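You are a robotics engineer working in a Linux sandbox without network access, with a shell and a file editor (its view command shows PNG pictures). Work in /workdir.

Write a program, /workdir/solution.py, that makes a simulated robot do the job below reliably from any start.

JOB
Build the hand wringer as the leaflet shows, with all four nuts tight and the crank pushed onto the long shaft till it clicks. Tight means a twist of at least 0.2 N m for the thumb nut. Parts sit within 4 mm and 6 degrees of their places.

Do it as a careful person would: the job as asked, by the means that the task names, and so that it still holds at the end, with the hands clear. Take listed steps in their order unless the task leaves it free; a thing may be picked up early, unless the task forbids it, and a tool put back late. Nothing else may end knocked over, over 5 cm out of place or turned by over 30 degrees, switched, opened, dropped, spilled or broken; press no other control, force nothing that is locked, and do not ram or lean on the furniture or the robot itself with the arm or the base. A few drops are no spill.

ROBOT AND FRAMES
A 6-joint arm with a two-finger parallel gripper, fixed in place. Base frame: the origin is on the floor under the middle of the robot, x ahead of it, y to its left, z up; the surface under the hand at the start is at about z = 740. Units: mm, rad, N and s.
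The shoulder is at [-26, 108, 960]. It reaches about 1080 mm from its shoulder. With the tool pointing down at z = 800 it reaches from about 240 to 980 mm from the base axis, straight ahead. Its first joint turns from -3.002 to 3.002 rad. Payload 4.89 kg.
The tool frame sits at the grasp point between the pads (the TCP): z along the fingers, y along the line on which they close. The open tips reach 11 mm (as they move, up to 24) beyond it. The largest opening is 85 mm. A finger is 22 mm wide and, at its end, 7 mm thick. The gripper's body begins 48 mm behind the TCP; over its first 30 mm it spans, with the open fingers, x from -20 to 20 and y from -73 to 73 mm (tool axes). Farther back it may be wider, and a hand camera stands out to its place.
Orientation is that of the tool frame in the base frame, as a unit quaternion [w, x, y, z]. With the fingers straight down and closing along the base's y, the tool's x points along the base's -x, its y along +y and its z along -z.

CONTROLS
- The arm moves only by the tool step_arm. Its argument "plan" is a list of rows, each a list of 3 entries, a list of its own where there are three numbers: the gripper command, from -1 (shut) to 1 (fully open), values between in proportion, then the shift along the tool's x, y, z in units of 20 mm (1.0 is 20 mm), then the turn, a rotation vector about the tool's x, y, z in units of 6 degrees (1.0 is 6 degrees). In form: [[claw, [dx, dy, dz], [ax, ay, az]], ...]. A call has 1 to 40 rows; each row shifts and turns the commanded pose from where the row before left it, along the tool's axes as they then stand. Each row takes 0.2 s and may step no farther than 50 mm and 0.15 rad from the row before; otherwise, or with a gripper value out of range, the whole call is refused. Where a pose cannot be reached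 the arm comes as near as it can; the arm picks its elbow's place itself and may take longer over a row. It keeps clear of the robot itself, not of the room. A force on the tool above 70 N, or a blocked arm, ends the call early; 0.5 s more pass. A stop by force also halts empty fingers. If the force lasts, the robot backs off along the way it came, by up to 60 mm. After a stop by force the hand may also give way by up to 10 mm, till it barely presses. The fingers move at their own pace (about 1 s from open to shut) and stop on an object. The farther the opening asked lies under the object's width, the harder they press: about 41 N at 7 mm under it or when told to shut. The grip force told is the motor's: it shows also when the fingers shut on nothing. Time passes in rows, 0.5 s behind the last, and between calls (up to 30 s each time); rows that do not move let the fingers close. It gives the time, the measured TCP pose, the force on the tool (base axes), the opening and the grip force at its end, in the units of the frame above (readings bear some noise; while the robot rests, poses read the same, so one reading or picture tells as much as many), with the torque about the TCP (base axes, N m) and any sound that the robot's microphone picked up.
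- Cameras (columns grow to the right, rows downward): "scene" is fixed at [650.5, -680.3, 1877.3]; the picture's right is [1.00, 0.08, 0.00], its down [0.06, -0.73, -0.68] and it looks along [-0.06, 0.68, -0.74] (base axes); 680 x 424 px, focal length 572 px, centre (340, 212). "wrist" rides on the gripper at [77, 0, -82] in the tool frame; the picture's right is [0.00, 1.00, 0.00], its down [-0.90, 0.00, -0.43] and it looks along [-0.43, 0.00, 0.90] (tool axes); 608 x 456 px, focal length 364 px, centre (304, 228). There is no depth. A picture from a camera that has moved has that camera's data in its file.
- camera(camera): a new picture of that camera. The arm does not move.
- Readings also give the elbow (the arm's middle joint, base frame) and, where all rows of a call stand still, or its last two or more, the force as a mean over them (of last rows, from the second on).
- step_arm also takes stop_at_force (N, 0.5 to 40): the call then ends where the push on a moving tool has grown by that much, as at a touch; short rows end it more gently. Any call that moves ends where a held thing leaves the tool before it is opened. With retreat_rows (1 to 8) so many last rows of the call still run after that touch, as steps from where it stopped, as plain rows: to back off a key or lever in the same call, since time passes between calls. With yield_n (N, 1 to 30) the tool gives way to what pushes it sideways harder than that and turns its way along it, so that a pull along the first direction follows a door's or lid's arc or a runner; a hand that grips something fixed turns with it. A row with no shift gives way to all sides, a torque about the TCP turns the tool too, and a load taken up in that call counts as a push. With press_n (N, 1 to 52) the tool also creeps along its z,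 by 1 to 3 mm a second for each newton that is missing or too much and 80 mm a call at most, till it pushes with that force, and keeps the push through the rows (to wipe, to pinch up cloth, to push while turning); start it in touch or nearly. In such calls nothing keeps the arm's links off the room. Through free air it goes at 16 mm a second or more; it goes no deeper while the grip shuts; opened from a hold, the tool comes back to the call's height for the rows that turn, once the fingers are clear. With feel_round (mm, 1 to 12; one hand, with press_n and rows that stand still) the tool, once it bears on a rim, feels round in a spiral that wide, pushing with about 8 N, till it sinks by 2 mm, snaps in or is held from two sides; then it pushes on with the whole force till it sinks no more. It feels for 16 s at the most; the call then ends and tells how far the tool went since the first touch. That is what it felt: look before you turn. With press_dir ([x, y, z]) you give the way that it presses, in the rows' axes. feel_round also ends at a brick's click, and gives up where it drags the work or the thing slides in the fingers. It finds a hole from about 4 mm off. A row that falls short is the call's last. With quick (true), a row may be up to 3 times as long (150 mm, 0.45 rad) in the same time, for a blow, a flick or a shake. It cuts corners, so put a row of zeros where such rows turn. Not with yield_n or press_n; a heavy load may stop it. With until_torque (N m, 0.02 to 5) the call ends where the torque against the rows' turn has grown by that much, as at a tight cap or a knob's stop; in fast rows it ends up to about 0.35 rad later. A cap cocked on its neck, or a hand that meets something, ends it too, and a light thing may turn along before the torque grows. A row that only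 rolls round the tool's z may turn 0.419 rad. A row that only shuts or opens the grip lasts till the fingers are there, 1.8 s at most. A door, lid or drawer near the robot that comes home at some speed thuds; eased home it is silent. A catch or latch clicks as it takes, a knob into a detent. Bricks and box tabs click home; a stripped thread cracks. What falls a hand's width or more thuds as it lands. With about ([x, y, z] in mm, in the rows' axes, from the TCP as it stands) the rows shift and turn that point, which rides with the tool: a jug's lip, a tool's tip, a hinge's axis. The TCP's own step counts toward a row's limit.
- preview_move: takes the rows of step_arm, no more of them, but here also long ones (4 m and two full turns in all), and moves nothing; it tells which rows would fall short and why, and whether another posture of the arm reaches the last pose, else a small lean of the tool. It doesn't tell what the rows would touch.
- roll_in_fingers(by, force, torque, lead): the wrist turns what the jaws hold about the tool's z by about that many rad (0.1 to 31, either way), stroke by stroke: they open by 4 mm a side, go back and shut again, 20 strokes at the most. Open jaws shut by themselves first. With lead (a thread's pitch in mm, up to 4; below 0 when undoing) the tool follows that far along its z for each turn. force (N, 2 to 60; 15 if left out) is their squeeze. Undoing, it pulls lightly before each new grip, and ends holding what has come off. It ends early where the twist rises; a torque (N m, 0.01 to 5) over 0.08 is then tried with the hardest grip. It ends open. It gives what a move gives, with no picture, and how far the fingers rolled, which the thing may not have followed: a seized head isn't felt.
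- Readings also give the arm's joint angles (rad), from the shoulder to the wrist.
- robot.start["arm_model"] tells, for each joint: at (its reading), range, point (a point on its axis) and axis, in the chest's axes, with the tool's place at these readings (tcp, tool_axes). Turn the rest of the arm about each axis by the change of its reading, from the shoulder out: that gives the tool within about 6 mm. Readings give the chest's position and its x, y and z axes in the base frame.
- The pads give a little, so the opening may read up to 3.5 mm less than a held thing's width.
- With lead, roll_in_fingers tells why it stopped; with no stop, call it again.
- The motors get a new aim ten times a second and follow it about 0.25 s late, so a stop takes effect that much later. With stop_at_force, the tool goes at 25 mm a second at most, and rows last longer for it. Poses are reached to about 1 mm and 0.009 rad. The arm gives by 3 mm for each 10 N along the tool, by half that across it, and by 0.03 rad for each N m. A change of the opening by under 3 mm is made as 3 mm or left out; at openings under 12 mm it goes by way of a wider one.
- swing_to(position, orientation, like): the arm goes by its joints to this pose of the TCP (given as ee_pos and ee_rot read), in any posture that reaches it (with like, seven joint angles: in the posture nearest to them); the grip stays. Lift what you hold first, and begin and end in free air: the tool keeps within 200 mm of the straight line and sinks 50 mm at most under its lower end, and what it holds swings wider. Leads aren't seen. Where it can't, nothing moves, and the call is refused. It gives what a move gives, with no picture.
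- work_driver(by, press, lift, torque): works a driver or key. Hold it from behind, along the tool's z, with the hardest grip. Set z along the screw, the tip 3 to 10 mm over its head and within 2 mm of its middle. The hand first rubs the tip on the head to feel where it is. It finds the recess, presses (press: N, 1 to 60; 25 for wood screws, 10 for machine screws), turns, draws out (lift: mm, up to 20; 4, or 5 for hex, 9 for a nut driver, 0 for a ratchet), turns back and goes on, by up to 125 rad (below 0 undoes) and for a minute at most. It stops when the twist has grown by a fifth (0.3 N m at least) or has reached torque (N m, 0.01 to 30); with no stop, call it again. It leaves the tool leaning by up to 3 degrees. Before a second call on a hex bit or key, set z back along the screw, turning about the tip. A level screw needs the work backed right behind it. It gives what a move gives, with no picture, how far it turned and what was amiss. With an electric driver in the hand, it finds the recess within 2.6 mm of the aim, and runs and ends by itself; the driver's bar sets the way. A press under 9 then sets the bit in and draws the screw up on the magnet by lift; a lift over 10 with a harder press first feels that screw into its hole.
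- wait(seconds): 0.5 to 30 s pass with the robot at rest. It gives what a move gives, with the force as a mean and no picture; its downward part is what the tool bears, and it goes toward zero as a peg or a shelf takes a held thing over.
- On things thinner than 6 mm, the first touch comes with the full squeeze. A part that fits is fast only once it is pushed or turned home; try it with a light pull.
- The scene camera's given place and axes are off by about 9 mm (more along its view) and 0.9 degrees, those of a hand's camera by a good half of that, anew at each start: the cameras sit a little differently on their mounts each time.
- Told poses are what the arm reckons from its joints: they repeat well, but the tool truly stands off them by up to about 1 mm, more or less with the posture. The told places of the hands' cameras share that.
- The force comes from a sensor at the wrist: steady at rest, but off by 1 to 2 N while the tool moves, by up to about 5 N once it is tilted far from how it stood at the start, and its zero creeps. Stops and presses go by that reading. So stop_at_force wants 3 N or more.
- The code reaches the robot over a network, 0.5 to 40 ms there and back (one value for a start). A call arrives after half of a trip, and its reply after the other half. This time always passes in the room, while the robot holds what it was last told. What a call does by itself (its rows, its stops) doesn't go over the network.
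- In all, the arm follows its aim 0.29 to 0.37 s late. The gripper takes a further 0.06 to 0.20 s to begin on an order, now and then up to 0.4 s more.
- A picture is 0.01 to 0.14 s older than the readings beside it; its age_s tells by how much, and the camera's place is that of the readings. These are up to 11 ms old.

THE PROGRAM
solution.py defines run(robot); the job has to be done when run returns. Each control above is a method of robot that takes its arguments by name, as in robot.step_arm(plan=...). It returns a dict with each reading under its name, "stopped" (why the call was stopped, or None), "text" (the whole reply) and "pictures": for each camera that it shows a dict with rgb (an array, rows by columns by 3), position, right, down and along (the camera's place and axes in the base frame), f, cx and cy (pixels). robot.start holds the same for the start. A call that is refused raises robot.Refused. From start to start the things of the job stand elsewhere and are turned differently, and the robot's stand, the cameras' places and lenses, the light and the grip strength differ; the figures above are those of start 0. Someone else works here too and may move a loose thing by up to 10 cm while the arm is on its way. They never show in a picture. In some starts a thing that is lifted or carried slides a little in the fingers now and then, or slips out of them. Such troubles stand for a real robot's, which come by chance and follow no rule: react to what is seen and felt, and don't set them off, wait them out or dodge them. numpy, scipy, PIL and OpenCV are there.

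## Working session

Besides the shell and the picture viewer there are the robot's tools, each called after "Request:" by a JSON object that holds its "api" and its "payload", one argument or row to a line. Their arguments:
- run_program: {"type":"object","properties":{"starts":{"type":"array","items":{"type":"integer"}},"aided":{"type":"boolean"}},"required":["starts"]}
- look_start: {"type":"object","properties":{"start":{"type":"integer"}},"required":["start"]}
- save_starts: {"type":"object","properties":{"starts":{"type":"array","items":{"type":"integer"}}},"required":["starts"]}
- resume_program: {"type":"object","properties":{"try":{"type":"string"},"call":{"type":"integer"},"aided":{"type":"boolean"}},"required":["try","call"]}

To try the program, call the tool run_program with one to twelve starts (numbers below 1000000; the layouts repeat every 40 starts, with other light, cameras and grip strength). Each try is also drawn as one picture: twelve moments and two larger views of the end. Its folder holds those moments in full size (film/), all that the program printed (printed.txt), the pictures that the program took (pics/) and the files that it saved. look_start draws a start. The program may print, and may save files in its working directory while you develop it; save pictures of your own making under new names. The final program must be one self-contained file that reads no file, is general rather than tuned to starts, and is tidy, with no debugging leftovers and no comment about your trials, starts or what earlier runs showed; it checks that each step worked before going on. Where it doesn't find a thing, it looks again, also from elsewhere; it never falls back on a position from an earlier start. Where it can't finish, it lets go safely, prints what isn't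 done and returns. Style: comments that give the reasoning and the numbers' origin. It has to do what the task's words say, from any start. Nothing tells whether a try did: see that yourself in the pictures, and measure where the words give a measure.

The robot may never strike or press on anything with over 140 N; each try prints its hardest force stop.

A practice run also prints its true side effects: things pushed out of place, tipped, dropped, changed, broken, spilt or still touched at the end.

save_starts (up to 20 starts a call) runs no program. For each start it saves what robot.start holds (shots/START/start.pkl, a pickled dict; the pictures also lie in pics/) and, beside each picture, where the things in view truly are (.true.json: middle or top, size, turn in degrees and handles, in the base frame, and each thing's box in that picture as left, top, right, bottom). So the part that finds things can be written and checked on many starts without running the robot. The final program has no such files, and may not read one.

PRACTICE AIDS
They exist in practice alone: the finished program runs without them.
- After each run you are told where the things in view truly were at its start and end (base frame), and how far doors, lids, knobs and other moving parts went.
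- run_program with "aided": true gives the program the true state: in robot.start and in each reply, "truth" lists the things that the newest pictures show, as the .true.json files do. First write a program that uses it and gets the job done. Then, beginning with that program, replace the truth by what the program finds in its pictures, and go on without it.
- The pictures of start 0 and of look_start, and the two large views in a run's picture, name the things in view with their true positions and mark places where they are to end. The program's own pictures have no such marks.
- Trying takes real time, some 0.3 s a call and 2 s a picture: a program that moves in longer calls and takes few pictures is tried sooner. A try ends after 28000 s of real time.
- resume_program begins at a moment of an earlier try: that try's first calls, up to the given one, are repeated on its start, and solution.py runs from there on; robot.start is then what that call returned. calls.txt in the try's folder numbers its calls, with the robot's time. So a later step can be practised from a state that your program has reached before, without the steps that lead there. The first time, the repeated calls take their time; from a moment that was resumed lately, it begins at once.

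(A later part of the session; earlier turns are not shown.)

View /workdir/view/a.png

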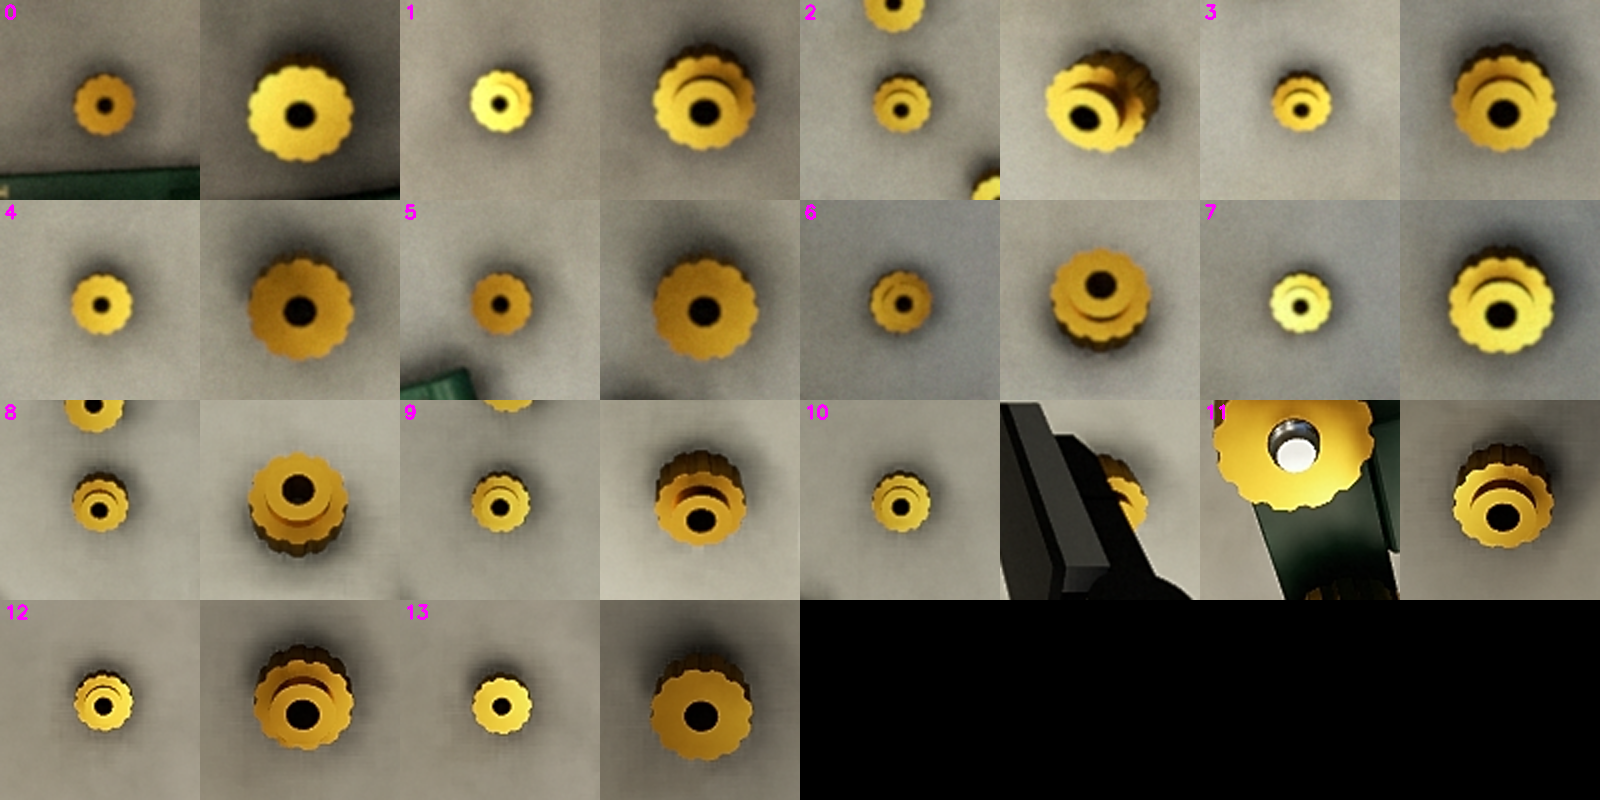

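```bash
cd /workdir && ls && wc -l src/* && cat build.sh && cat src/00_head* src/10_geometry* src/20_parts*
```

```text
__pycache__
build.sh
dev
layouts
pics
runs
shots
solution.py
src
src_022
src_023
src_026
start0
view
    29 src/00_head.py
   204 src/10_geometry.py
   172 src/20_parts.py
   215 src/30_arm.py
   194 src/40_vision.py
   245 src/45_finding.py
   192 src/50_plan.py
   210 src/60_bench.py
   142 src/70_holds.py
   145 src/80_choose.py
   127 src/85_handle.py
   370 src/90_build.py
     9 src/99_run.py
  2254 total
#!/bin/bash
cd /workdir; python - "$@" <<'PY'
import glob,sys
parts=[open(f).read().strip('\n') for f in sorted(glob.glob('src/*.py'))+sys.argv[1:]]
open('solution.py','w').write('\n\n\n'.join(parts)+'\n')
PY
python -m py_compile solution.py && wc -l solution.py
"""Builds the hand wringer in the order of its leaflet.

The hand camera surveys the table and calibrates its own mount on the holes of the parts. Every
part is found by fitting a model of it to the pictures, looked at again just before it is taken,
measured in the fingers, put in its place with guarded moves and checked there. A model of the
arm and of all things on the table keeps every move clear.

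Units are mm, rad and N. A pose is a 4 x 4 matrix, in the base frame unless said otherwise.
"""
import contextlib
import copy
import itertools
from functools import cached_property, lru_cache

import cv2
import numpy as np
from scipy.optimize import least_squares
from scipy.spatial import ConvexHull, Delaunay, cKDTree
from scipy.spatial.transform import Rotation

TABLE_Z = 740.0  # as the task gives it; the calibration refines it


class Trouble(Exception):
    """A step did not go as planned. The caller may look again and retry."""


class Slip(Trouble):
    """The held part has left the fingers."""
# --------------------------------------------------------------------------------------------
# Geometry
# --------------------------------------------------------------------------------------------

X, Y, Z = np.eye(3)
rad = np.radians


def unit(v):
    return v / np.maximum(np.linalg.norm(v, axis=-1, keepdims=True), 1e-12)


def pose(rotation, position):
    T = np.eye(4)
    T[:3, :3], T[:3, 3] = rotation, position
    return T


def shift(offset):
    return pose(np.eye(3), offset)


def turn(rotation_vector):
    return pose(cv2.Rodrigues(np.array(rotation_vector, float))[0], (0, 0, 0))


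def flat(x, y, z, yaw):
    return shift((x, y, z)) @ turn(Z * yaw)


def inv(T):
    return pose(T[:3, :3].T, -T[:3, :3].T @ T[:3, 3])


def carry(T, points):
    return np.asarray(points, float) @ T[:3, :3].T + T[:3, 3]


def up(T, height, axis=Z):
    return shift(axis * height) @ T


def back(T, distance):
    return T @ shift(-Z * distance)


def rotvec(T):
    """The rotation vector of a pose."""
    sine = np.array([T[2, 1] - T[1, 2], T[0, 2] - T[2, 0], T[1, 0] - T[0, 1]]) / 2
    angle = np.arctan2(np.linalg.norm(sine), (np.trace(T[:3, :3]) - 1) / 2)
    if angle > 3:  # near a half turn the sine tells nothing of the axis
        return Rotation.from_matrix(T[:3, :3]).as_rotvec()
    return sine / np.sinc(angle / np.pi)


def yaw_of(T):
    return np.arctan2(T[1, 0], T[0, 0])


def gap(A, B):
    """Distance and angle between two poses."""
    return np.linalg.norm(A[:3, 3] - B[:3, 3]), np.linalg.norm(rotvec(inv(A) @ B))


def twist(A, B):
    """The shift and the turn from A to B, in base axes."""
    return np.r_[B[:3, 3] - A[:3, 3], rotvec(B @ inv(A))]


def blend(A, B, t):
    rotation = A @ turn(rotvec(inv(A) @ B) * t)
    return pose(rotation[:3, :3], A[:3, 3] + t * (B[:3, 3] - A[:3, 3]))


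def grid(*axes):
    """All combinations of the values, one to a row."""
    return np.stack(np.meshgrid(*axes, indexing="ij"), -1).reshape(-1, len(axes)).astype(float)


def spaced(a, b, spacing):
    """Points from a to b, both included, no farther apart than spacing."""
    a, b = np.asarray(a, float), np.asarray(b, float)
    return np.linspace(a, b, max(2, int(np.ceil(np.linalg.norm(b - a) / spacing)) + 1))


def ring(centre, axis, radius, count=24):
    u = unit(np.cross(axis, X if abs(axis[0]) < 0.9 else Y))
    angles = np.linspace(0, 2 * np.pi, count, endpoint=False)[:, None]
    return np.asarray(centre) + radius * (np.cos(angles) * u + np.sin(angles) * np.cross(axis, u))


class Solid:
    """The convex hull of some points, in one paint."""

    def __init__(self, points, paint):
        self.points, self.paint = np.asarray(points, float), paint
        self.hull = ConvexHull(self.points)
        _, first, self.face_of = np.unique(np.round(self.hull.equations, 4) + 0.0, axis=0,
                                           return_index=True, return_inverse=True)
        self.planes = self.hull.equations[first]
        self.centre = self.points.mean(0)
        self.radius = np.linalg.norm(self.points - self.centre, axis=1).max()

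    def edges(self):
        """Yields both ends of each edge and the normals of the two faces that meet in it."""
        faces = self.face_of.ravel()
        for i, (corners, neighbours) in enumerate(zip(self.hull.simplices, self.hull.neighbors)):
            for k, j in enumerate(neighbours):
                if j > i and faces[i] != faces[j]:
                    a, b = self.points[np.delete(corners, k)]
                    yield a, b, self.planes[faces[i], :3], self.planes[faces[j], :3]

    def skin(self, spacing):
        """Points that cover the surface, with their normals."""
        found = []
        for corners, plane in zip(self.points[self.hull.simplices], self.hull.equations):
            opposite = np.linalg.norm(np.roll(corners, 1, 0) - np.roll(corners, 2, 0), axis=1)
            apex, b, c = np.roll(corners, -opposite.argmin(), 0)
            rows = int(opposite.max() / (0.7 * spacing)) + 2
            for t in np.linspace(0, 1, rows):
                row = spaced(apex + t * (b - apex), apex + t * (c - apex), 0.7 * spacing)
                found.append(np.c_[row, np.tile(plane[:3], (len(row), 1))])
        found = np.vstack(found)
        cells = np.c_[np.floor(found[:, :3] / spacing + 0.37), np.round(found[:, 3:])]
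        found = found[np.unique(cells, axis=0, return_index=True)[1]]
        return found[:, :3], found[:, 3:]

    def depth(self, points):
        """How far inside the points lie (below 0: outside)."""
        return -(points @ self.planes[:, :3].T + self.planes[:, 3]).max(1)

    def hides(self, points, eye):
        """Which of the points the solid hides from the eye. Its own skin (0.3 mm) does not."""
        hidden = np.zeros(len(points), bool)
        sight = eye - points
        aside = np.linalg.norm(np.cross(self.centre - points, unit(sight)), axis=1)
        near = aside < self.radius
        outside = points[near] @ self.planes[:, :3].T + self.planes[:, 3] + 0.3
        rate = sight[near] @ self.planes[:, :3].T + 1e-9
        crossing = -outside / rate
        enter = np.where(rate < 0, crossing, 0).max(1, initial=0)
        hidden[near] = enter < np.where(rate > 0, crossing, 1).min(1, initial=1)
        return hidden


def box(xs, ys, zs, paint):
    return Solid(grid(xs, ys, zs), paint)


def lathe(origin, axis, profile, paint):
    """A turned solid; the profile lists (distance along the axis, radius)."""
    return Solid(np.vstack([ring(np.add(origin, axis * t), axis, r) for t, r in profile]), paint)


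class Model:
    """A thing's shape: convex solids and the mouths of its holes (centre, axis, radius)."""

    def __init__(self, solids, holes=()):
        self.solids = solids
        self.holes = [(np.array(centre, float), axis, radius) for centre, axis, radius in holes]
        self.corners = np.vstack([solid.points for solid in solids])
        self.middle = (self.corners.min(0) + self.corners.max(0)) / 2
        self.size = np.linalg.norm(self.corners - self.middle, axis=1).max()

    def outermost(self, points):
        return ~np.any([solid.depth(points) > 0.2 for solid in self.solids], axis=0)

    @cached_property
    def skin(self):
        """Surface points about 3 mm apart, their normals and their paints."""
        skins = [solid.skin(3.0) for solid in self.solids]
        points, normals = (np.vstack(column) for column in zip(*skins))
        paints = np.concatenate([[s.paint] * len(p) for s, (p, _) in zip(self.solids, skins)])
        keep = self.outermost(points + 0.5 * normals)
        return points[keep], normals[keep], paints[keep]

    @cached_property
    def edges(self):
        """Samples along all edges: place, direction, both face normals, weight, paint."""
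        spacing = np.clip(self.size / 25, 1.5, 4.0)
        rows, paints = [], []

        def add(a, b, first, second, weight, paint):
            length = np.linalg.norm(b - a)
            count = max(1, round(length / spacing))
            for t in (np.arange(count) + 0.5) / count:
                rows.append(np.r_[a + t * (b - a), (b - a) / length, first, second,
                                  weight * length / count / spacing])
                paints.append(paint)

        for solid in self.solids:
            for edge in solid.edges():
                add(*edge, 1.0, solid.paint)
        for centre, axis, radius in self.holes:  # the clearest edges there are, so they count more
            mouth = ring(centre, axis, radius)
            for a, b in zip(mouth, np.roll(mouth, 1, 0)):
                if any(solid.depth(np.array([a, b])).min() > -0.2 for solid in self.solids):
                    add(a, b, axis, unit(centre - (a + b) / 2), 2.0, "hole")
        rows = np.array(rows)
        keep = self.outermost(rows[:, :3] + 0.4 * unit(rows[:, 6:9] + rows[:, 9:12]))
        return (*np.hsplit(rows[keep, :12], 4), rows[keep, 12], np.array(paints)[keep])

    def hides(self, points, eye):
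        return np.any([solid.hides(points, eye) for solid in self.solids], axis=0)
# --------------------------------------------------------------------------------------------
# The kit. All sizes are measured on the parts, by triangulation with the hand camera.
# The frame's own axes: x along it to the right (the crank's side in the leaflet), y to the back,
# z up from the table. Parts have their origin under their middle; rollers and crank on their axis.
# --------------------------------------------------------------------------------------------

STUD_X, STUD_Y, STUD_TOP = 120.0, 26.0, 208.0
SHOULDER = 187.0  # here the stud's thinner thread ends; a hole that is 0.5 mm off catches on it
PLATE_TOP, PEDESTAL_TOP = 8.0, 75.0
RIB_HEIGHT, PAN_PLAY = 6.0, 2.0  # ribs on the frame's plate fence the pan in, this closely
HEIGHT = {"lower block": 18.0, "middle block": 44.0, "upper block": 18.0, "buffer": 20.0,
          "top bar": 12.0, "nut": 16.0, "pan": 26.0}
BLOCKS = ("lower block", "middle block", "upper block")
ROLLERS = ("drive roller", "pressure roller")
PAN_WALL = 3.0  # with the bead on its rim
PIN_HEIGHT = 11.0  # the upper block's pin, which takes the buffer
SHAFT_END = 162.0  # the long shaft's end, from the middle of the drive roller
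CRANK_THROW, HUB_LENGTH, CRANK_PLATE = 66.0, 27.0, 6.5
BORE_DEPTH = 20.5  # the crank goes this far onto the shaft
PITCH, THREAD = 1.25, 7.0  # M8; a nut slides down till it is this far over the bar

# The stack on each pedestal. A roller's axis lies in the joint between two blocks.
LEVEL = {"pan": PLATE_TOP, "lower block": PEDESTAL_TOP}
LEVEL["drive roller"] = LEVEL["middle block"] = PEDESTAL_TOP + HEIGHT["lower block"]
LEVEL["pressure roller"] = LEVEL["upper block"] = LEVEL["middle block"] + HEIGHT["middle block"]
LEVEL["buffer"] = LEVEL["upper block"] + HEIGHT["upper block"]
LEVEL["top bar"] = LEVEL["buffer"] + HEIGHT["buffer"]
LEVEL["nut"] = LEVEL["top bar"] + HEIGHT["top bar"]
LEVEL["crank"] = LEVEL["drive roller"] - 1  # the 10 mm shaft lies at the bottom of a 12 mm bore

# The leaflet is a 420 x 305 mm card that leans back; its 4 x 3 panels are framed in black.
LEAFLET_UP = np.array([0, np.sin(rad(29.5)), np.cos(rad(29.5))])
PANEL_COLUMNS, PANEL_ROWS = np.linspace(-201, 201, 5), np.linspace(8, 272, 4)


def frame_model():
    solids = [box((-148.5, 148.5), (-69, 69), (0, PLATE_TOP), "green")]
    for side in (-1, 1):
        xs = (side * 108.5, side * 131.5)
        solids.append(Solid(np.vstack([grid(xs, (-61.5, 61.5), [PLATE_TOP]),
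                                       grid(xs, (-40, 40), [PEDESTAL_TOP])]), "green"))
        solids += [lathe((side * STUD_X, y, 0), Z, [(PEDESTAL_TOP, 4), (STUD_TOP - 1, 4),
                                                    (STUD_TOP, 3)], "steel")
                   for y in (-STUD_Y, STUD_Y)]
        ribs = (PLATE_TOP, PLATE_TOP + RIB_HEIGHT)
        solids.append(box((side * 82, side * 85.5), (-30, 30), ribs, "green"))
        solids += [box((side * 40, side * 74.5), (s * 52, s * 55.5), ribs, "green") for s in (-1, 1)]
    return Model(solids)


def block_model(kind, paint):
    top = HEIGHT[kind]
    solids = [box((-36, 36), (-10, 10), (0, top), paint)]
    if kind == "upper block":
        solids.append(lathe((0, 0, top), Z, [(0, 3.5), (PIN_HEIGHT - 1.5, 3.5), (PIN_HEIGHT, 2.2)],
                            "steel"))
    holes = [((x, 0, z), axis, 4.5) for x in (-STUD_Y, STUD_Y) for z, axis in ((top, Z), (0, -Z))]
    if kind == "lower block":  # only its half bore tells which way up it belongs
        holes += [((0, side * 10, top), side * Y, 6.0) for side in (-1, 1)]
    return Model(solids, holes)


def roller_model(paint, right_end):
    origin = (0, 0, 0)
    return Model([lathe(origin, X, [(-86, 20), (-84, 22), (84, 22), (86, 20)], paint),
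                  lathe(origin, X, [(-109, 5.5), (-106, 9), (106, 9), (109, 5.5)], "steel"),
                  lathe(origin, X, [(-135, 4), (-134, 5), (right_end - 1, 5), (right_end, 4)], "steel")])


def bar_model():
    zs = (0, HEIGHT["top bar"])
    return Model([box((-109, 109), (-15.3, 15.3), zs, "green")]
                 + [box((s * 108, s * 132), (-36, 36), zs, "green") for s in (-1, 1)],
                 [((x, y, zs[1]), Z, 4.5) for x in (-STUD_X, STUD_X) for y in (-STUD_Y, STUD_Y)])


def pan_model():
    """160 x 100 mm over a 2.5 mm bead that runs round the rim; the tub counts as filled."""
    def outline(radius, z):
        return [(x + radius * np.cos(a), y + radius * np.sin(a), z)
                for i, (x, y) in enumerate(((72, 42), (-72, 42), (-72, -42), (72, -42)))
                for a in rad(90 * i + np.array([0, 45, 90]))]

    rim = np.array(outline(6.5, 24.5))
    beads = [Solid(np.vstack([ring(end, unit(b - a), 1.25, 12) for end in (a, b)]), "line")
             for a, b in zip(rim, np.roll(rim, 1, 0))]
    return Model([Solid(outline(5, 0) + outline(6.5, 2) + outline(6.5, 24.5), "steel")] + beads)


def crank_model():
    """As it hangs on the shaft: the bore's mouth at the origin, the hub along x, the arm down."""
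    back, handle = HUB_LENGTH, (HUB_LENGTH, 0, -CRANK_THROW)
    return Model([lathe((0, 0, 0), X, [(0, 10.8), (back, 10.8)], "green"),
                  box((back - CRANK_PLATE, back), (-7, 7), (0, -CRANK_THROW - 8.5), "green"),
                  lathe(handle, X, [(0, 7.5), (5, 10.6), (53.5, 10.6), (58.5, 7.5)], "red")],
                 [((0, 0, 0), -X, 5.2)])


def leaflet_model():
    """The card and the fold behind it; the origin is the middle of its lower edge."""
    top = 305 * LEAFLET_UP
    return Model([Solid([(x, y, z) for x in (-210, 210)
                         for y, z in ((0, 0), (top[1], top[2]), (top[1] + 20, 0))], "card")])


MODELS = {
    "frame": frame_model(),
    "stud tip": Model([lathe((0, 0, 0), Z, [(-30, 4), (-1, 4), (0, 3)], "steel")]),
    "shaft end": Model([lathe((0, 0, 0), X, [(-28, 5), (-1, 5), (0, 4)], "steel")]),
    "leaflet": leaflet_model(),
    "cradle": Model([box((-57, 57), (-42, 42), (0, 6), "wood")]  # the half under one roller
                    + [box((s * 38, s * 54), (-28, 28), (6, 15), "wood") for s in (-1, 1)]),
    "pan": pan_model(),
    "lower block": block_model("lower block", "tan"),
    "middle block": block_model("middle block", "white"),
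    "upper block": block_model("upper block", "brown"),
    "drive roller": roller_model("cream", SHAFT_END),
    "pressure roller": roller_model("grey", 135),
    "buffer": Model([lathe((0, 0, 0), Z, [(0, 10.7), (20, 10.7)], "red")],
                    [((0, 0, 20), Z, 4.3), ((0, 0, 0), -Z, 4.3)]),
    "top bar": bar_model(),
    "nut": Model([lathe((0, 0, 0), Z, [(5, 12.7), (16, 12.7)], "brass"),
                  lathe((0, 0, 0), Z, [(0, 8.5), (5, 8.5)], "brass")],
                 [((0, 0, 16), Z, 3.9), ((0, 0, 0), -Z, 3.9)]),
    "crank": crank_model(),
}
KIT = {"pan": 1, "lower block": 2, "drive roller": 1, "middle block": 2, "pressure roller": 1,
       "upper block": 2, "buffer": 2, "top bar": 1, "nut": 4, "crank": 1}

# The turns about their x in which the small parts can stay after a fall. At 50 degrees a nut rests
# on the rims of its collar and its head.
TUMBLES = {**dict.fromkeys(BLOCKS + ("buffer",), rad([90])), "nut": rad([50, 90, 180])}


def lying(kind, tilt):
    """The pose of a part on a level at z = 0, turned about its x."""
    return up(turn(X * tilt), -carry(turn(X * tilt), MODELS[kind].corners)[:, 2].min())


def rests(kind, fallen):
    """The ways a part may lie. As laid out, the rollers are in a cradle and the crank on a side."""
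    if kind == "crank":
        return [lying(kind, np.pi / 2), lying(kind, -np.pi / 2)]
    if kind in ROLLERS:
        return [shift(Z * 28)] + [lying(kind, 0)] * fallen
    return [np.eye(4)] + [lying(kind, tilt) for tilt in TUMBLES.get(kind, []) if fallen]


class Thing:
    """One thing on the table, in the fingers or in the wringer."""

    def __init__(self, kind, T):
        self.kind, self.model, self.T = kind, MODELS[kind], T
        self.loose = kind in KIT

    @property
    def middle(self):
        return carry(self.T, self.model.middle)

    @property
    def tumbled(self):
        return self.kind in TUMBLES and self.T[2, 2] < np.cos(rad(30))

    def overlaps(self, other):
        """Whether the two would have to be more than 2 mm inside each other."""
        if np.linalg.norm(self.middle - other.middle) > self.model.size + other.model.size:
            return False
        for a, b in ((self, other), (other, self)):
            points = carry(inv(b.T) @ a.T, np.vstack([a.model.skin[0][::3], a.model.middle]))
            if any(np.any(solid.depth(points) > 2) for solid in b.model.solids):
                return True
        return self.kind == other.kind and np.linalg.norm(self.middle - other.middle) < 15
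```

```bash
cd /workdir && cat src/30_arm* src/40_vision*
```

```text
# --------------------------------------------------------------------------------------------
# The arm: kinematics, the shape of the hand, and moves
# --------------------------------------------------------------------------------------------

DOWN = turn(Y * np.pi)  # fingers down, closing along y, the camera on the -x side
FULL_OPENING = 85.0


def tip_reach(opening):
    """How far the finger tips reach beyond the TCP: they swing on 57 mm links (11 to 24 mm)."""
    return np.sqrt(57.15 ** 2 - (opening / 2 - 4.9) ** 2) - 32.6


@lru_cache(maxsize=None)
def hand_spheres(opening):
    """Spheres (x, y, z, radius) in the tool frame that fill the hand, measured in pictures."""
    half, tip = opening / 2, tip_reach(opening)
    elbow = (half + 25.5, tip - 50)  # where the outer link meets the finger
    crank = (61 + 0.04 * opening, -69 - 0.2 * opening)  # its upper end
    rows = []

    def bar(a, b, half_width, radius):
        """A link from a to b (y, z) on either side."""
        across = max(half_width - radius, 0)
        for y, z in spaced(a, b, 1.2 * radius):
            for x in spaced([-across], [across], 1.3 * radius)[:, 0]:
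                rows.extend([(x, y, z, radius), (x, -y, z, radius)])

    bar((half + 3.6, tip - 3.3), (half + 3.6, tip - 35), 11.3, 3.6)  # pad
    bar((half + 7, tip - 10), (half + 7, tip - 40), 8, 4.5)  # its backing
    bar((half + 8, tip - 45), elbow, 15, 7)
    bar(elbow, crank, 14, 7)
    bar((half + 8, tip - 45), (13, -77), 19.5, 7)  # inner link
    bar((6, -58), (55, -80), 15, 10)  # palm
    bar((6, -76), (50, -92), 16, 13)
    rows += [(x, y, -116, 14) for x, y, _ in ring((0, 0, 0), Z, 25, 12)]  # body, 75 mm across
    rows += [(0, 0, z, 41) for z in range(-140, -250, -18)]
    rows += [(*c, 10) for c in grid((-47, -39), (-8, 8), (-93, -104, -115))]  # box opposite camera
    rows += [(*c, 13) for c in grid((76, 87), (-5, 5), (-95, -107))]  # camera housing
    rows += [(x, 0, z, 9) for x, z in spaced((40, -122), (68, -110), 10)]
    return np.array(rows)


def finger_model(opening):
    """What the fingers hide from the hand camera, 1.5 mm oversize, in the tool frame."""
    half, tip = opening / 2, tip_reach(opening)
    solids = []
    for s in (-1, 1):
        solids.append(box((-12.5, 12.5), (s * (half - 0.8), s * (half + 12)),
                          (tip + 1.5, tip - 40), "black"))
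        solids.append(Solid(np.vstack([
            grid((-16, 16), (s * half, s * (half + 33)), (tip - 38, tip - 55)),
            grid((-21, 21), (s * 5, s * 72), [-75])]), "black"))
    return Model(solids)


class Kinematics:
    """Closed-form kinematics, elbow up, with the link lengths that the robot reports."""

    def __init__(self, start):
        model = start["arm_model"]
        points = np.array(model["point"]) + start["chest position"]
        self.base = points[0]
        sideways = np.array(model["axis"][1])
        self.upper = np.linalg.norm(np.cross(points[3] - points[1], sideways))
        self.fore = np.linalg.norm(points[4] - points[3])
        self.side_near = (points[4] - self.base) @ sideways
        self.side = (points[5] - self.base) @ sideways
        wrist_axis, tool_axis = np.array(model["axis"][5]), np.array(model["axis"][6])
        self.wrist = abs((points[6] - points[5]) @ wrist_axis)
        self.tool = (np.add(model["tcp"], start["chest position"]) - points[5]) @ tool_axis
        # Keep off the joint ends, the stretched elbow and the folded wrist.
        self.limits = np.array(model["range"])[[0, 1, 3, 4, 5, 6]] + (0.1, -0.1)
        self.limits[2], self.limits[4] = (0.16, 2.6), (0.4, 2.74)

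    def joints(self, T, slack=0.0):
        """Joint angles for a tool pose, or None where it is out of reach."""
        z = T[:3, 2]
        wrist = T[:3, 3] - self.tool * z - self.base
        distance = np.hypot(wrist[0], wrist[1])
        if distance < 270 - 400 * slack:  # nearer, the hand meets the robot's own stand
            return None
        pan = np.arctan2(wrist[1], wrist[0]) - np.arcsin(self.side / distance)
        out = np.array([np.cos(pan), np.sin(pan), 0])
        # The second wrist joint's axis is square to the tool's and lies in the arm's plane.
        lean = np.arctan2(z @ out, -z[2])
        link = np.cos(lean) * out + np.sin(lean) * Z
        r, h = wrist @ out - self.wrist * np.cos(lean), wrist[2] - self.wrist * np.sin(lean)
        bend = (r * r + h * h - self.upper ** 2 - self.fore ** 2) / (2 * self.upper * self.fore)
        if abs(bend) > 1 + slack:
            return None
        elbow = np.arccos(min(bend, 1))
        lift = np.arctan2(r, h) - np.arctan2(self.fore * np.sin(elbow),
                                             self.upper + self.fore * np.cos(elbow))
        q = np.array([pan, lift, elbow, lift + elbow + lean,
                      np.arccos(np.clip(z[1] * out[0] - z[0] * out[1], -1, 1)),
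                      np.arctan2(-T[:3, 1] @ -link, T[:3, 0] @ -link)])
        inside = np.all(q > self.limits[:, 0] - slack) and np.all(q < self.limits[:, 1] + slack)
        return q if inside else None

    def links(self, q):
        """The elbow, the first wrist joint, and the directions across the arm and along its end."""
        out = np.array([np.cos(q[0]), np.sin(q[0]), 0])
        across = np.array([-out[1], out[0], 0])
        upper, fore, link = (np.sin(a) * out + np.cos(a) * Z
                             for a in (q[1], q[1] + q[2], q[1] + q[2] - q[3] + np.pi / 2))
        elbow = self.base + self.upper * upper + self.side_near * across
        return elbow, elbow + self.fore * fore, across, link

    def tool_pose(self, q):
        _, wrist, across, link = self.links(q)
        z = np.cos(q[4]) * across + np.sin(q[4]) * np.cross(across, link)
        x = np.sin(q[5]) * np.cross(link, z) - np.cos(q[5]) * link
        at = wrist + (self.side - self.side_near) * across + self.wrist * link + self.tool * z
        return pose(np.c_[x, np.cross(z, x), z], at)

    def spheres(self, q):
        """Spheres that fill the forearm, its wide end and the two wrist links, as measured."""
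        elbow, wrist, across, link = self.links(q)
        along, end = unit(wrist - elbow), wrist - 8 * across
        second = wrist + (self.side - self.side_near) * across
        chains = ((elbow, wrist - 90 * along, 9, 52), (end - 60 * along, end + 5 * along, 3, 68),
                  (wrist + 50 * across, second, 4, 43),
                  (second - 22 * link, second + (self.wrist + 12) * link, 6, 43))
        return np.vstack([np.c_[np.linspace(a, b, count), np.full(count, radius)]
                          for a, b, count, radius in chains])


class Arm:
    """Moves the tool along given poses and keeps the newest readings."""

    MAX_ROWS = 40
    NOISE = np.repeat([0.5, 0.004], 3)  # how far stiction leaves the tool off the commanded pose

    def __init__(self, robot):
        self.robot = robot
        self.kinematics = Kinematics(robot.start)
        self.read(robot.start)
        self.aim, self.doubt = self.T, np.diag(self.NOISE ** 2)  # the commanded pose, its covariance
        self.opening = self.width  # the opening that is asked for
        self.grasp = None  # the opening that was read when the fingers shut on a part
        self.heard = ""

    def read(self, reply):
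        w, x, y, z = reply["ee_rot"]
        self.T = pose(Rotation.from_quat([x, y, z, w]).as_matrix(), reply["ee_pos"])
        self.force = np.array(reply.get("mean force") or reply["contact_force"], float)
        self.torque = np.array(reply["torque"], float)
        self.width, self.stopped, self.text = reply["grip_width"], reply["stopped"], reply["text"]

    def follow(self, poses, **options):
        """One row to each pose. Returns False if a stop ended the move early."""
        for first in range(0, len(poses), self.MAX_ROWS):
            way = [self.aim] + poses[first:first + self.MAX_ROWS]
            claw = float(np.clip(2 * self.opening / FULL_OPENING - 1, -1, 1))
            steps = [inv(A) @ B for A, B in zip(way, way[1:])]
            plan = [[claw, np.round(step[:3, 3] / 20, 7).tolist(),
                     np.round(rotvec(step) / rad(6), 7).tolist()] for step in steps]
            try:
                self.read(self.robot.step_arm(plan=plan, **options))
            except self.robot.Refused as refusal:
                raise Trouble(f"a move was refused ({refusal})") from None
            self.heard += " ".join(line for line in self.text.splitlines() if "heard" in line)
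            kept = self.reckon(way)
            if self.grasp and ("left the tool" in self.text
                               or self.width < self.grasp - min(3, self.grasp / 2)):
                self.grasp = None
                raise Slip("the part has left the fingers")
            if self.stopped or not kept:
                return False
        return True

    def reckon(self, way):
        """Keeps track of the commanded pose, from which the rows count but which is not told.

        A Kalman filter: since rows go along the tool's axes, a tenth of a degree that is reckoned
        wrongly grows to a millimetre on a long move. Returns whether the tool kept to the way.
        """
        self.aim = way[-1]
        if self.stopped:  # it is left on the line of a row, as far along as the tool got
            passed = [(blend(A, B, t), twist(A, B)) for A, B in zip(way, way[1:])
                      for t in np.linspace(0, 1, 11) if np.any(A != B)] or [(self.aim, np.zeros(6))]
            self.aim, row = min(passed, key=lambda p: np.linalg.norm(twist(p[0], self.T) / self.NOISE))
            self.doubt = self.doubt + 9 * np.outer(row, row)
        spreading = np.eye(6)
        spreading[:3, 3:] = np.cross(np.eye(3), self.aim[:3, 3] - way[0][:3, 3]).T
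        self.doubt = spreading @ self.doubt @ spreading.T + np.diag((self.NOISE / 6) ** 2)
        # The arm gives by 0.3 mm for each N and by 0.03 rad for each N m.
        noise = self.NOISE + np.repeat([0.3 * np.linalg.norm(self.force),
                                        0.03 * np.linalg.norm(self.torque)], 3)
        miss, spread = twist(self.aim, self.T), self.doubt + np.diag(noise ** 2)
        if "now the measured one" in self.text or np.any(abs(miss) > 5 * np.sqrt(np.diag(spread))):
            self.aim, self.doubt = self.T, np.diag((2 * noise) ** 2)
            return False
        gain = self.doubt @ np.linalg.inv(spread)
        step, self.doubt = gain @ miss, self.doubt - gain @ self.doubt
        self.aim = pose((turn(step[3:]) @ self.aim)[:3, :3], self.aim[:3, 3] + step[:3])
        return True

    def towards(self, T, step):
        """Poses on the straight way to T, at most step apart."""
        distance, angle = gap(self.aim, T)
        count = max(1, int(np.ceil(max(distance / step, angle / 0.1))))
        return [blend(self.aim, T, (i + 1) / count) for i in range(count)]

    def line(self, T, step=15.0, **options):
        return self.follow(self.towards(T, step) + [T, T], **options)

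    def set_opening(self, opening):
        self.opening, self.grasp = opening, None
        self.follow([self.aim])

    def rest(self, rows=3):
        """Stands still, which gives the force as a mean."""
        self.follow([self.aim] * rows)
# --------------------------------------------------------------------------------------------
# Pictures
# --------------------------------------------------------------------------------------------

def sample(image, pixels, outside=0.0):
    """Bilinear values of an image at pixels given as (..., column and row)."""
    pixels = np.asarray(pixels, np.float32)
    count = pixels[..., 0].size
    width = 1024  # cv2.remap wants a map of moderate sides
    padded = np.zeros(((count // width + 1) * width, 2), np.float32)
    padded[:count] = pixels.reshape(-1, 2)
    values = cv2.remap(image, padded.reshape(-1, width, 2), None, cv2.INTER_LINEAR,
                       borderValue=(outside,) * 3)
    return values.reshape(-1, *image.shape[2:])[:count].reshape(pixels.shape[:-1] + image.shape[2:])


def blur(image, sigma):
    return cv2.GaussianBlur(np.asarray(image, np.float32), (0, 0), sigma)


# Each paint's range of redness, yellowness and lightness (see View.colours). The limits lie midway
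# between the clusters that the parts form in pictures, in light and in shade.
PAINTS = {
    "green": lambda red, yellow, light: (red < -0.15) & (yellow > -0.08),
    "red": lambda red, yellow, light: red > 0.68,
    "brass": lambda red, yellow, light: (red < 0.68) & (yellow > 0.45 + 0.6 * red),
    "tan": lambda red, yellow, light: ((red > -0.06) & (yellow > 0.13) & (yellow < 0.45 + 0.6 * red)
                                       & (red < 0.5 * yellow + 0.03) & (light > -0.7)),
    "brown": lambda red, yellow, light: ((red > 0.13) & (red < 0.68) & (red > 0.5 * yellow + 0.03)
                                         & (light < 0)),
    "white": lambda red, yellow, light: (abs(red) < 0.15) & (yellow < 0.13) & (light > 0.1),
    "cream": lambda red, yellow, light: ((abs(red - 0.03) < 0.08) & (abs(yellow - 0.19) < 0.16)
                                         & (light > 0.17 - 1.5 * yellow)),
    "grey": lambda red, yellow, light: (red > -0.15) & (yellow < -0.045 - 0.15 * light) & (light < -0.2),
    "table": lambda red, yellow, light: (abs(red) < 0.07) & (abs(yellow) < 0.1) & (light > -0.4),
}
HOLED = {"tan": "lower block", "white": "middle block", "brown": "upper block", "red": "buffer",
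         "green": "top bar", "brass": "nut"}


class Mount:
    """How the hand camera truly sits, relative to its told pose."""

    def __init__(self):
        self.error = np.eye(4)


class View:
    """A picture with its camera; for the hand camera also the tool's pose and opening."""

    def __init__(self, picture, mount=None, tool=None, opening=None):
        self.rgb = np.asarray(picture["rgb"], np.uint8)
        self.size = self.rgb.shape[1::-1]
        self.focal = picture["f"]
        self.centre = np.array([picture["cx"], picture["cy"]]) - 0.5  # counted in pixel centres
        u, _, vt = np.linalg.svd(np.c_[picture["right"], picture["down"], picture["along"]])
        self.told = pose(u @ vt, picture["position"])
        self.mount, self.tool, self.opening = mount or Mount(), tool, opening
        self.masks = {}

    @property
    def camera(self):
        return self.told @ self.mount.error

    @property
    def eye(self):
        return self.camera[:3, 3]

    def project(self, points):
        """Pixels and depths of points."""
        local = carry(inv(self.camera), points)
        depth = np.maximum(local[..., 2], 1.0)
        return local[..., :2] / depth[..., None] * self.focal + self.centre, depth

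    def on_level(self, pixels, z):
        """Where the rays through these pixels meet the height z."""
        offsets = (np.asarray(pixels, float) - self.centre) / self.focal
        rays = np.concatenate([offsets, np.ones_like(offsets[..., :1])], -1) @ self.camera[:3, :3].T
        return self.eye + rays * ((z - self.eye[2]) / np.minimum(rays[..., 2], -1e-3))[..., None]

    def outline(self, model, T):
        """The pixels that a model at T covers."""
        covered = np.zeros(self.size[::-1], np.uint8)
        for solid in model.solids:
            pixels, depth = self.project(carry(T, solid.points))
            if np.sum(depth > 8) >= 3:
                corners = np.clip(pixels[depth > 8], -2e4, 2e4) * 16
                cv2.fillConvexPoly(covered, cv2.convexHull(corners.astype(np.int32)), 1, shift=4)
        return covered > 0

    @cached_property
    def free(self):
        """1 where the picture shows something other than the fingers."""
        free = np.ones(self.size[::-1], np.float32)
        if self.tool is not None:
            free[self.outline(finger_model(self.opening), self.tool)] = 0
        free[:2], free[-2:], free[:, :2], free[:, -2:] = 0, 0, 0, 0
        return free

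    def sees(self, points, others=()):
        """Which points are in the picture and not behind the fingers or one of the other things."""
        pixels, depth = self.project(points)
        seen = (sample(self.free, pixels) > 0.99) & (depth > 20)
        for thing in others:
            back = inv(thing.T)
            seen[seen] = ~thing.model.hides(carry(back, points[seen]), carry(back, self.eye))
        return seen

    @cached_property
    def tones(self):
        """The picture on a scale where edges in dark and in bright parts count about alike."""
        return np.log(blur(self.rgb, 0.7) + 40)

    @cached_property
    def colours(self):
        """Redness, yellowness and lightness as log ratios, each counted from the grey table's."""
        r, g, b = np.moveaxis(np.log(blur(self.rgb, 0.8) + 8), -1, 0)
        colours = np.dstack([r - g, g - b, np.maximum(r, g)])
        some = colours[::4, ::4].reshape(-1, 3)
        pale = some[(abs(some[:, 0] - 0.04) < 0.13) & (abs(some[:, 1] - 0.07) < 0.2)]
        if len(pale) < 200:
            pale = some
        table = np.median(pale[pale[:, 2] >= np.percentile(pale[:, 2], 50)], axis=0)
        table[2] = min(table[2], np.log(263) - 0.14)  # in glaring light, white is clipped at 255
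        return colours - table

    def mask(self, paint):
        """1 where the picture has this paint's colour. "line" stands for any fine, sharp detail."""
        if paint not in self.masks:
            if paint == "line":
                shade = self.tones.mean(2)
                detail = blur(abs(shade - blur(shade, 1.5)), 1.2)
                self.masks[paint] = np.clip((detail - 1.5 * np.median(detail)) / 0.015, 0, 1)
            else:
                # Where red and green are both clipped, any pale paint may be meant.
                glare = (self.rgb[..., :2].min(2) > 250) & (paint in ("white", "cream"))
                self.masks[paint] = np.float32(PAINTS[paint](*np.moveaxis(self.colours, -1, 0)) | glare)
        return self.masks[paint]

    @cached_property
    def holes(self):
        """Dark ellipses: rows of column, row, long radius and short radius."""
        value = blur(self.rgb.max(2), 0.7)
        found = []
        for level in (16, 22, 30, 40, 55, 75, 100, 130):
            count, labels, stats, centres = cv2.connectedComponentsWithStats(np.uint8(value < level))
            for i in range(1, count):
                x, y, w, h, area = stats[i]
                if not 10 <= area <= 2000 or min(x, y, self.size[0] - x - w, self.size[1] - y - h) < 3:
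                    continue
                if any(np.hypot(*(centres[i] - hole[:2])) < hole[2] for hole in found):
                    continue
                spread = np.cov(np.nonzero(labels[y:y + h, x:x + w] == i)[::-1]) + np.eye(2) / 12
                squares, axes = np.linalg.eigh(spread)
                filled = area / (4 * np.pi * np.sqrt(squares.prod()))
                if squares[0] > 0.2 * squares[1] and filled > 0.93:
                    hole = trace_ellipse(value, centres[i], 2 * axes * np.sqrt(squares))
                    found += [] if hole is None else [hole]
        return np.array(found).reshape(-1, 4)

    @cached_property
    def marks(self):
        """(kind, pixel) of each hole, named after the paint around it."""
        found = []
        for column, row, long, short in self.holes:
            around = ring((column, row, 0), Z, 0.8 * (long + short), 16)[:, :2]
            shares = {kind: sample(self.mask(paint) * self.free, around).mean()
                      for paint, kind in HOLED.items()}
            kind = max(shares, key=shares.get)
            if shares[kind] > 0.45:
                found.append((kind, np.array([column, row])))
        return found


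def trace_ellipse(value, centre, axes):
    """Follows the rim of a dark spot to a fraction of a pixel; None if it is no clean ellipse."""
    spokes = ring((0, 0, 0), Z, 1, 32)[:, :2] @ axes.T
    radii = np.linalg.norm(spokes, axis=1)[:, None]
    steps = np.arange(-2, 0.8 * radii.max() + 3, 0.25)
    profiles = sample(value, centre + unit(spokes)[:, None] * (radii + steps)[..., None])
    steps = steps[2:-2]
    rise = (profiles[:, 4:] - profiles[:, :-4]) * (steps < 0.6 * radii + 2)
    if np.percentile(rise.max(1), 15) < 4:
        return None
    near_peak = abs(steps - steps[rise.argmax(1)][:, None]) <= 1.5
    weights = np.clip(rise - 0.6 * rise.max(1, keepdims=True), 0, None) * near_peak + 1e-9
    rim = centre + unit(spokes) * (radii + (weights @ steps / weights.sum(1))[:, None])
    middle, sides, angle = cv2.fitEllipse(rim.astype(np.float32))
    radii = np.maximum(np.array(sides) / 2, 0.1)
    local = (rim - middle) @ turn(Z * rad(angle))[:2, :2]
    misfit = (np.linalg.norm(local / radii, axis=1) - 1) * np.sqrt(radii.prod())
    if not np.sqrt(np.mean(misfit ** 2)) < 0.25 + 0.02 * radii.max():
        return None
    return np.r_[middle, radii.max(), radii.min()]
```

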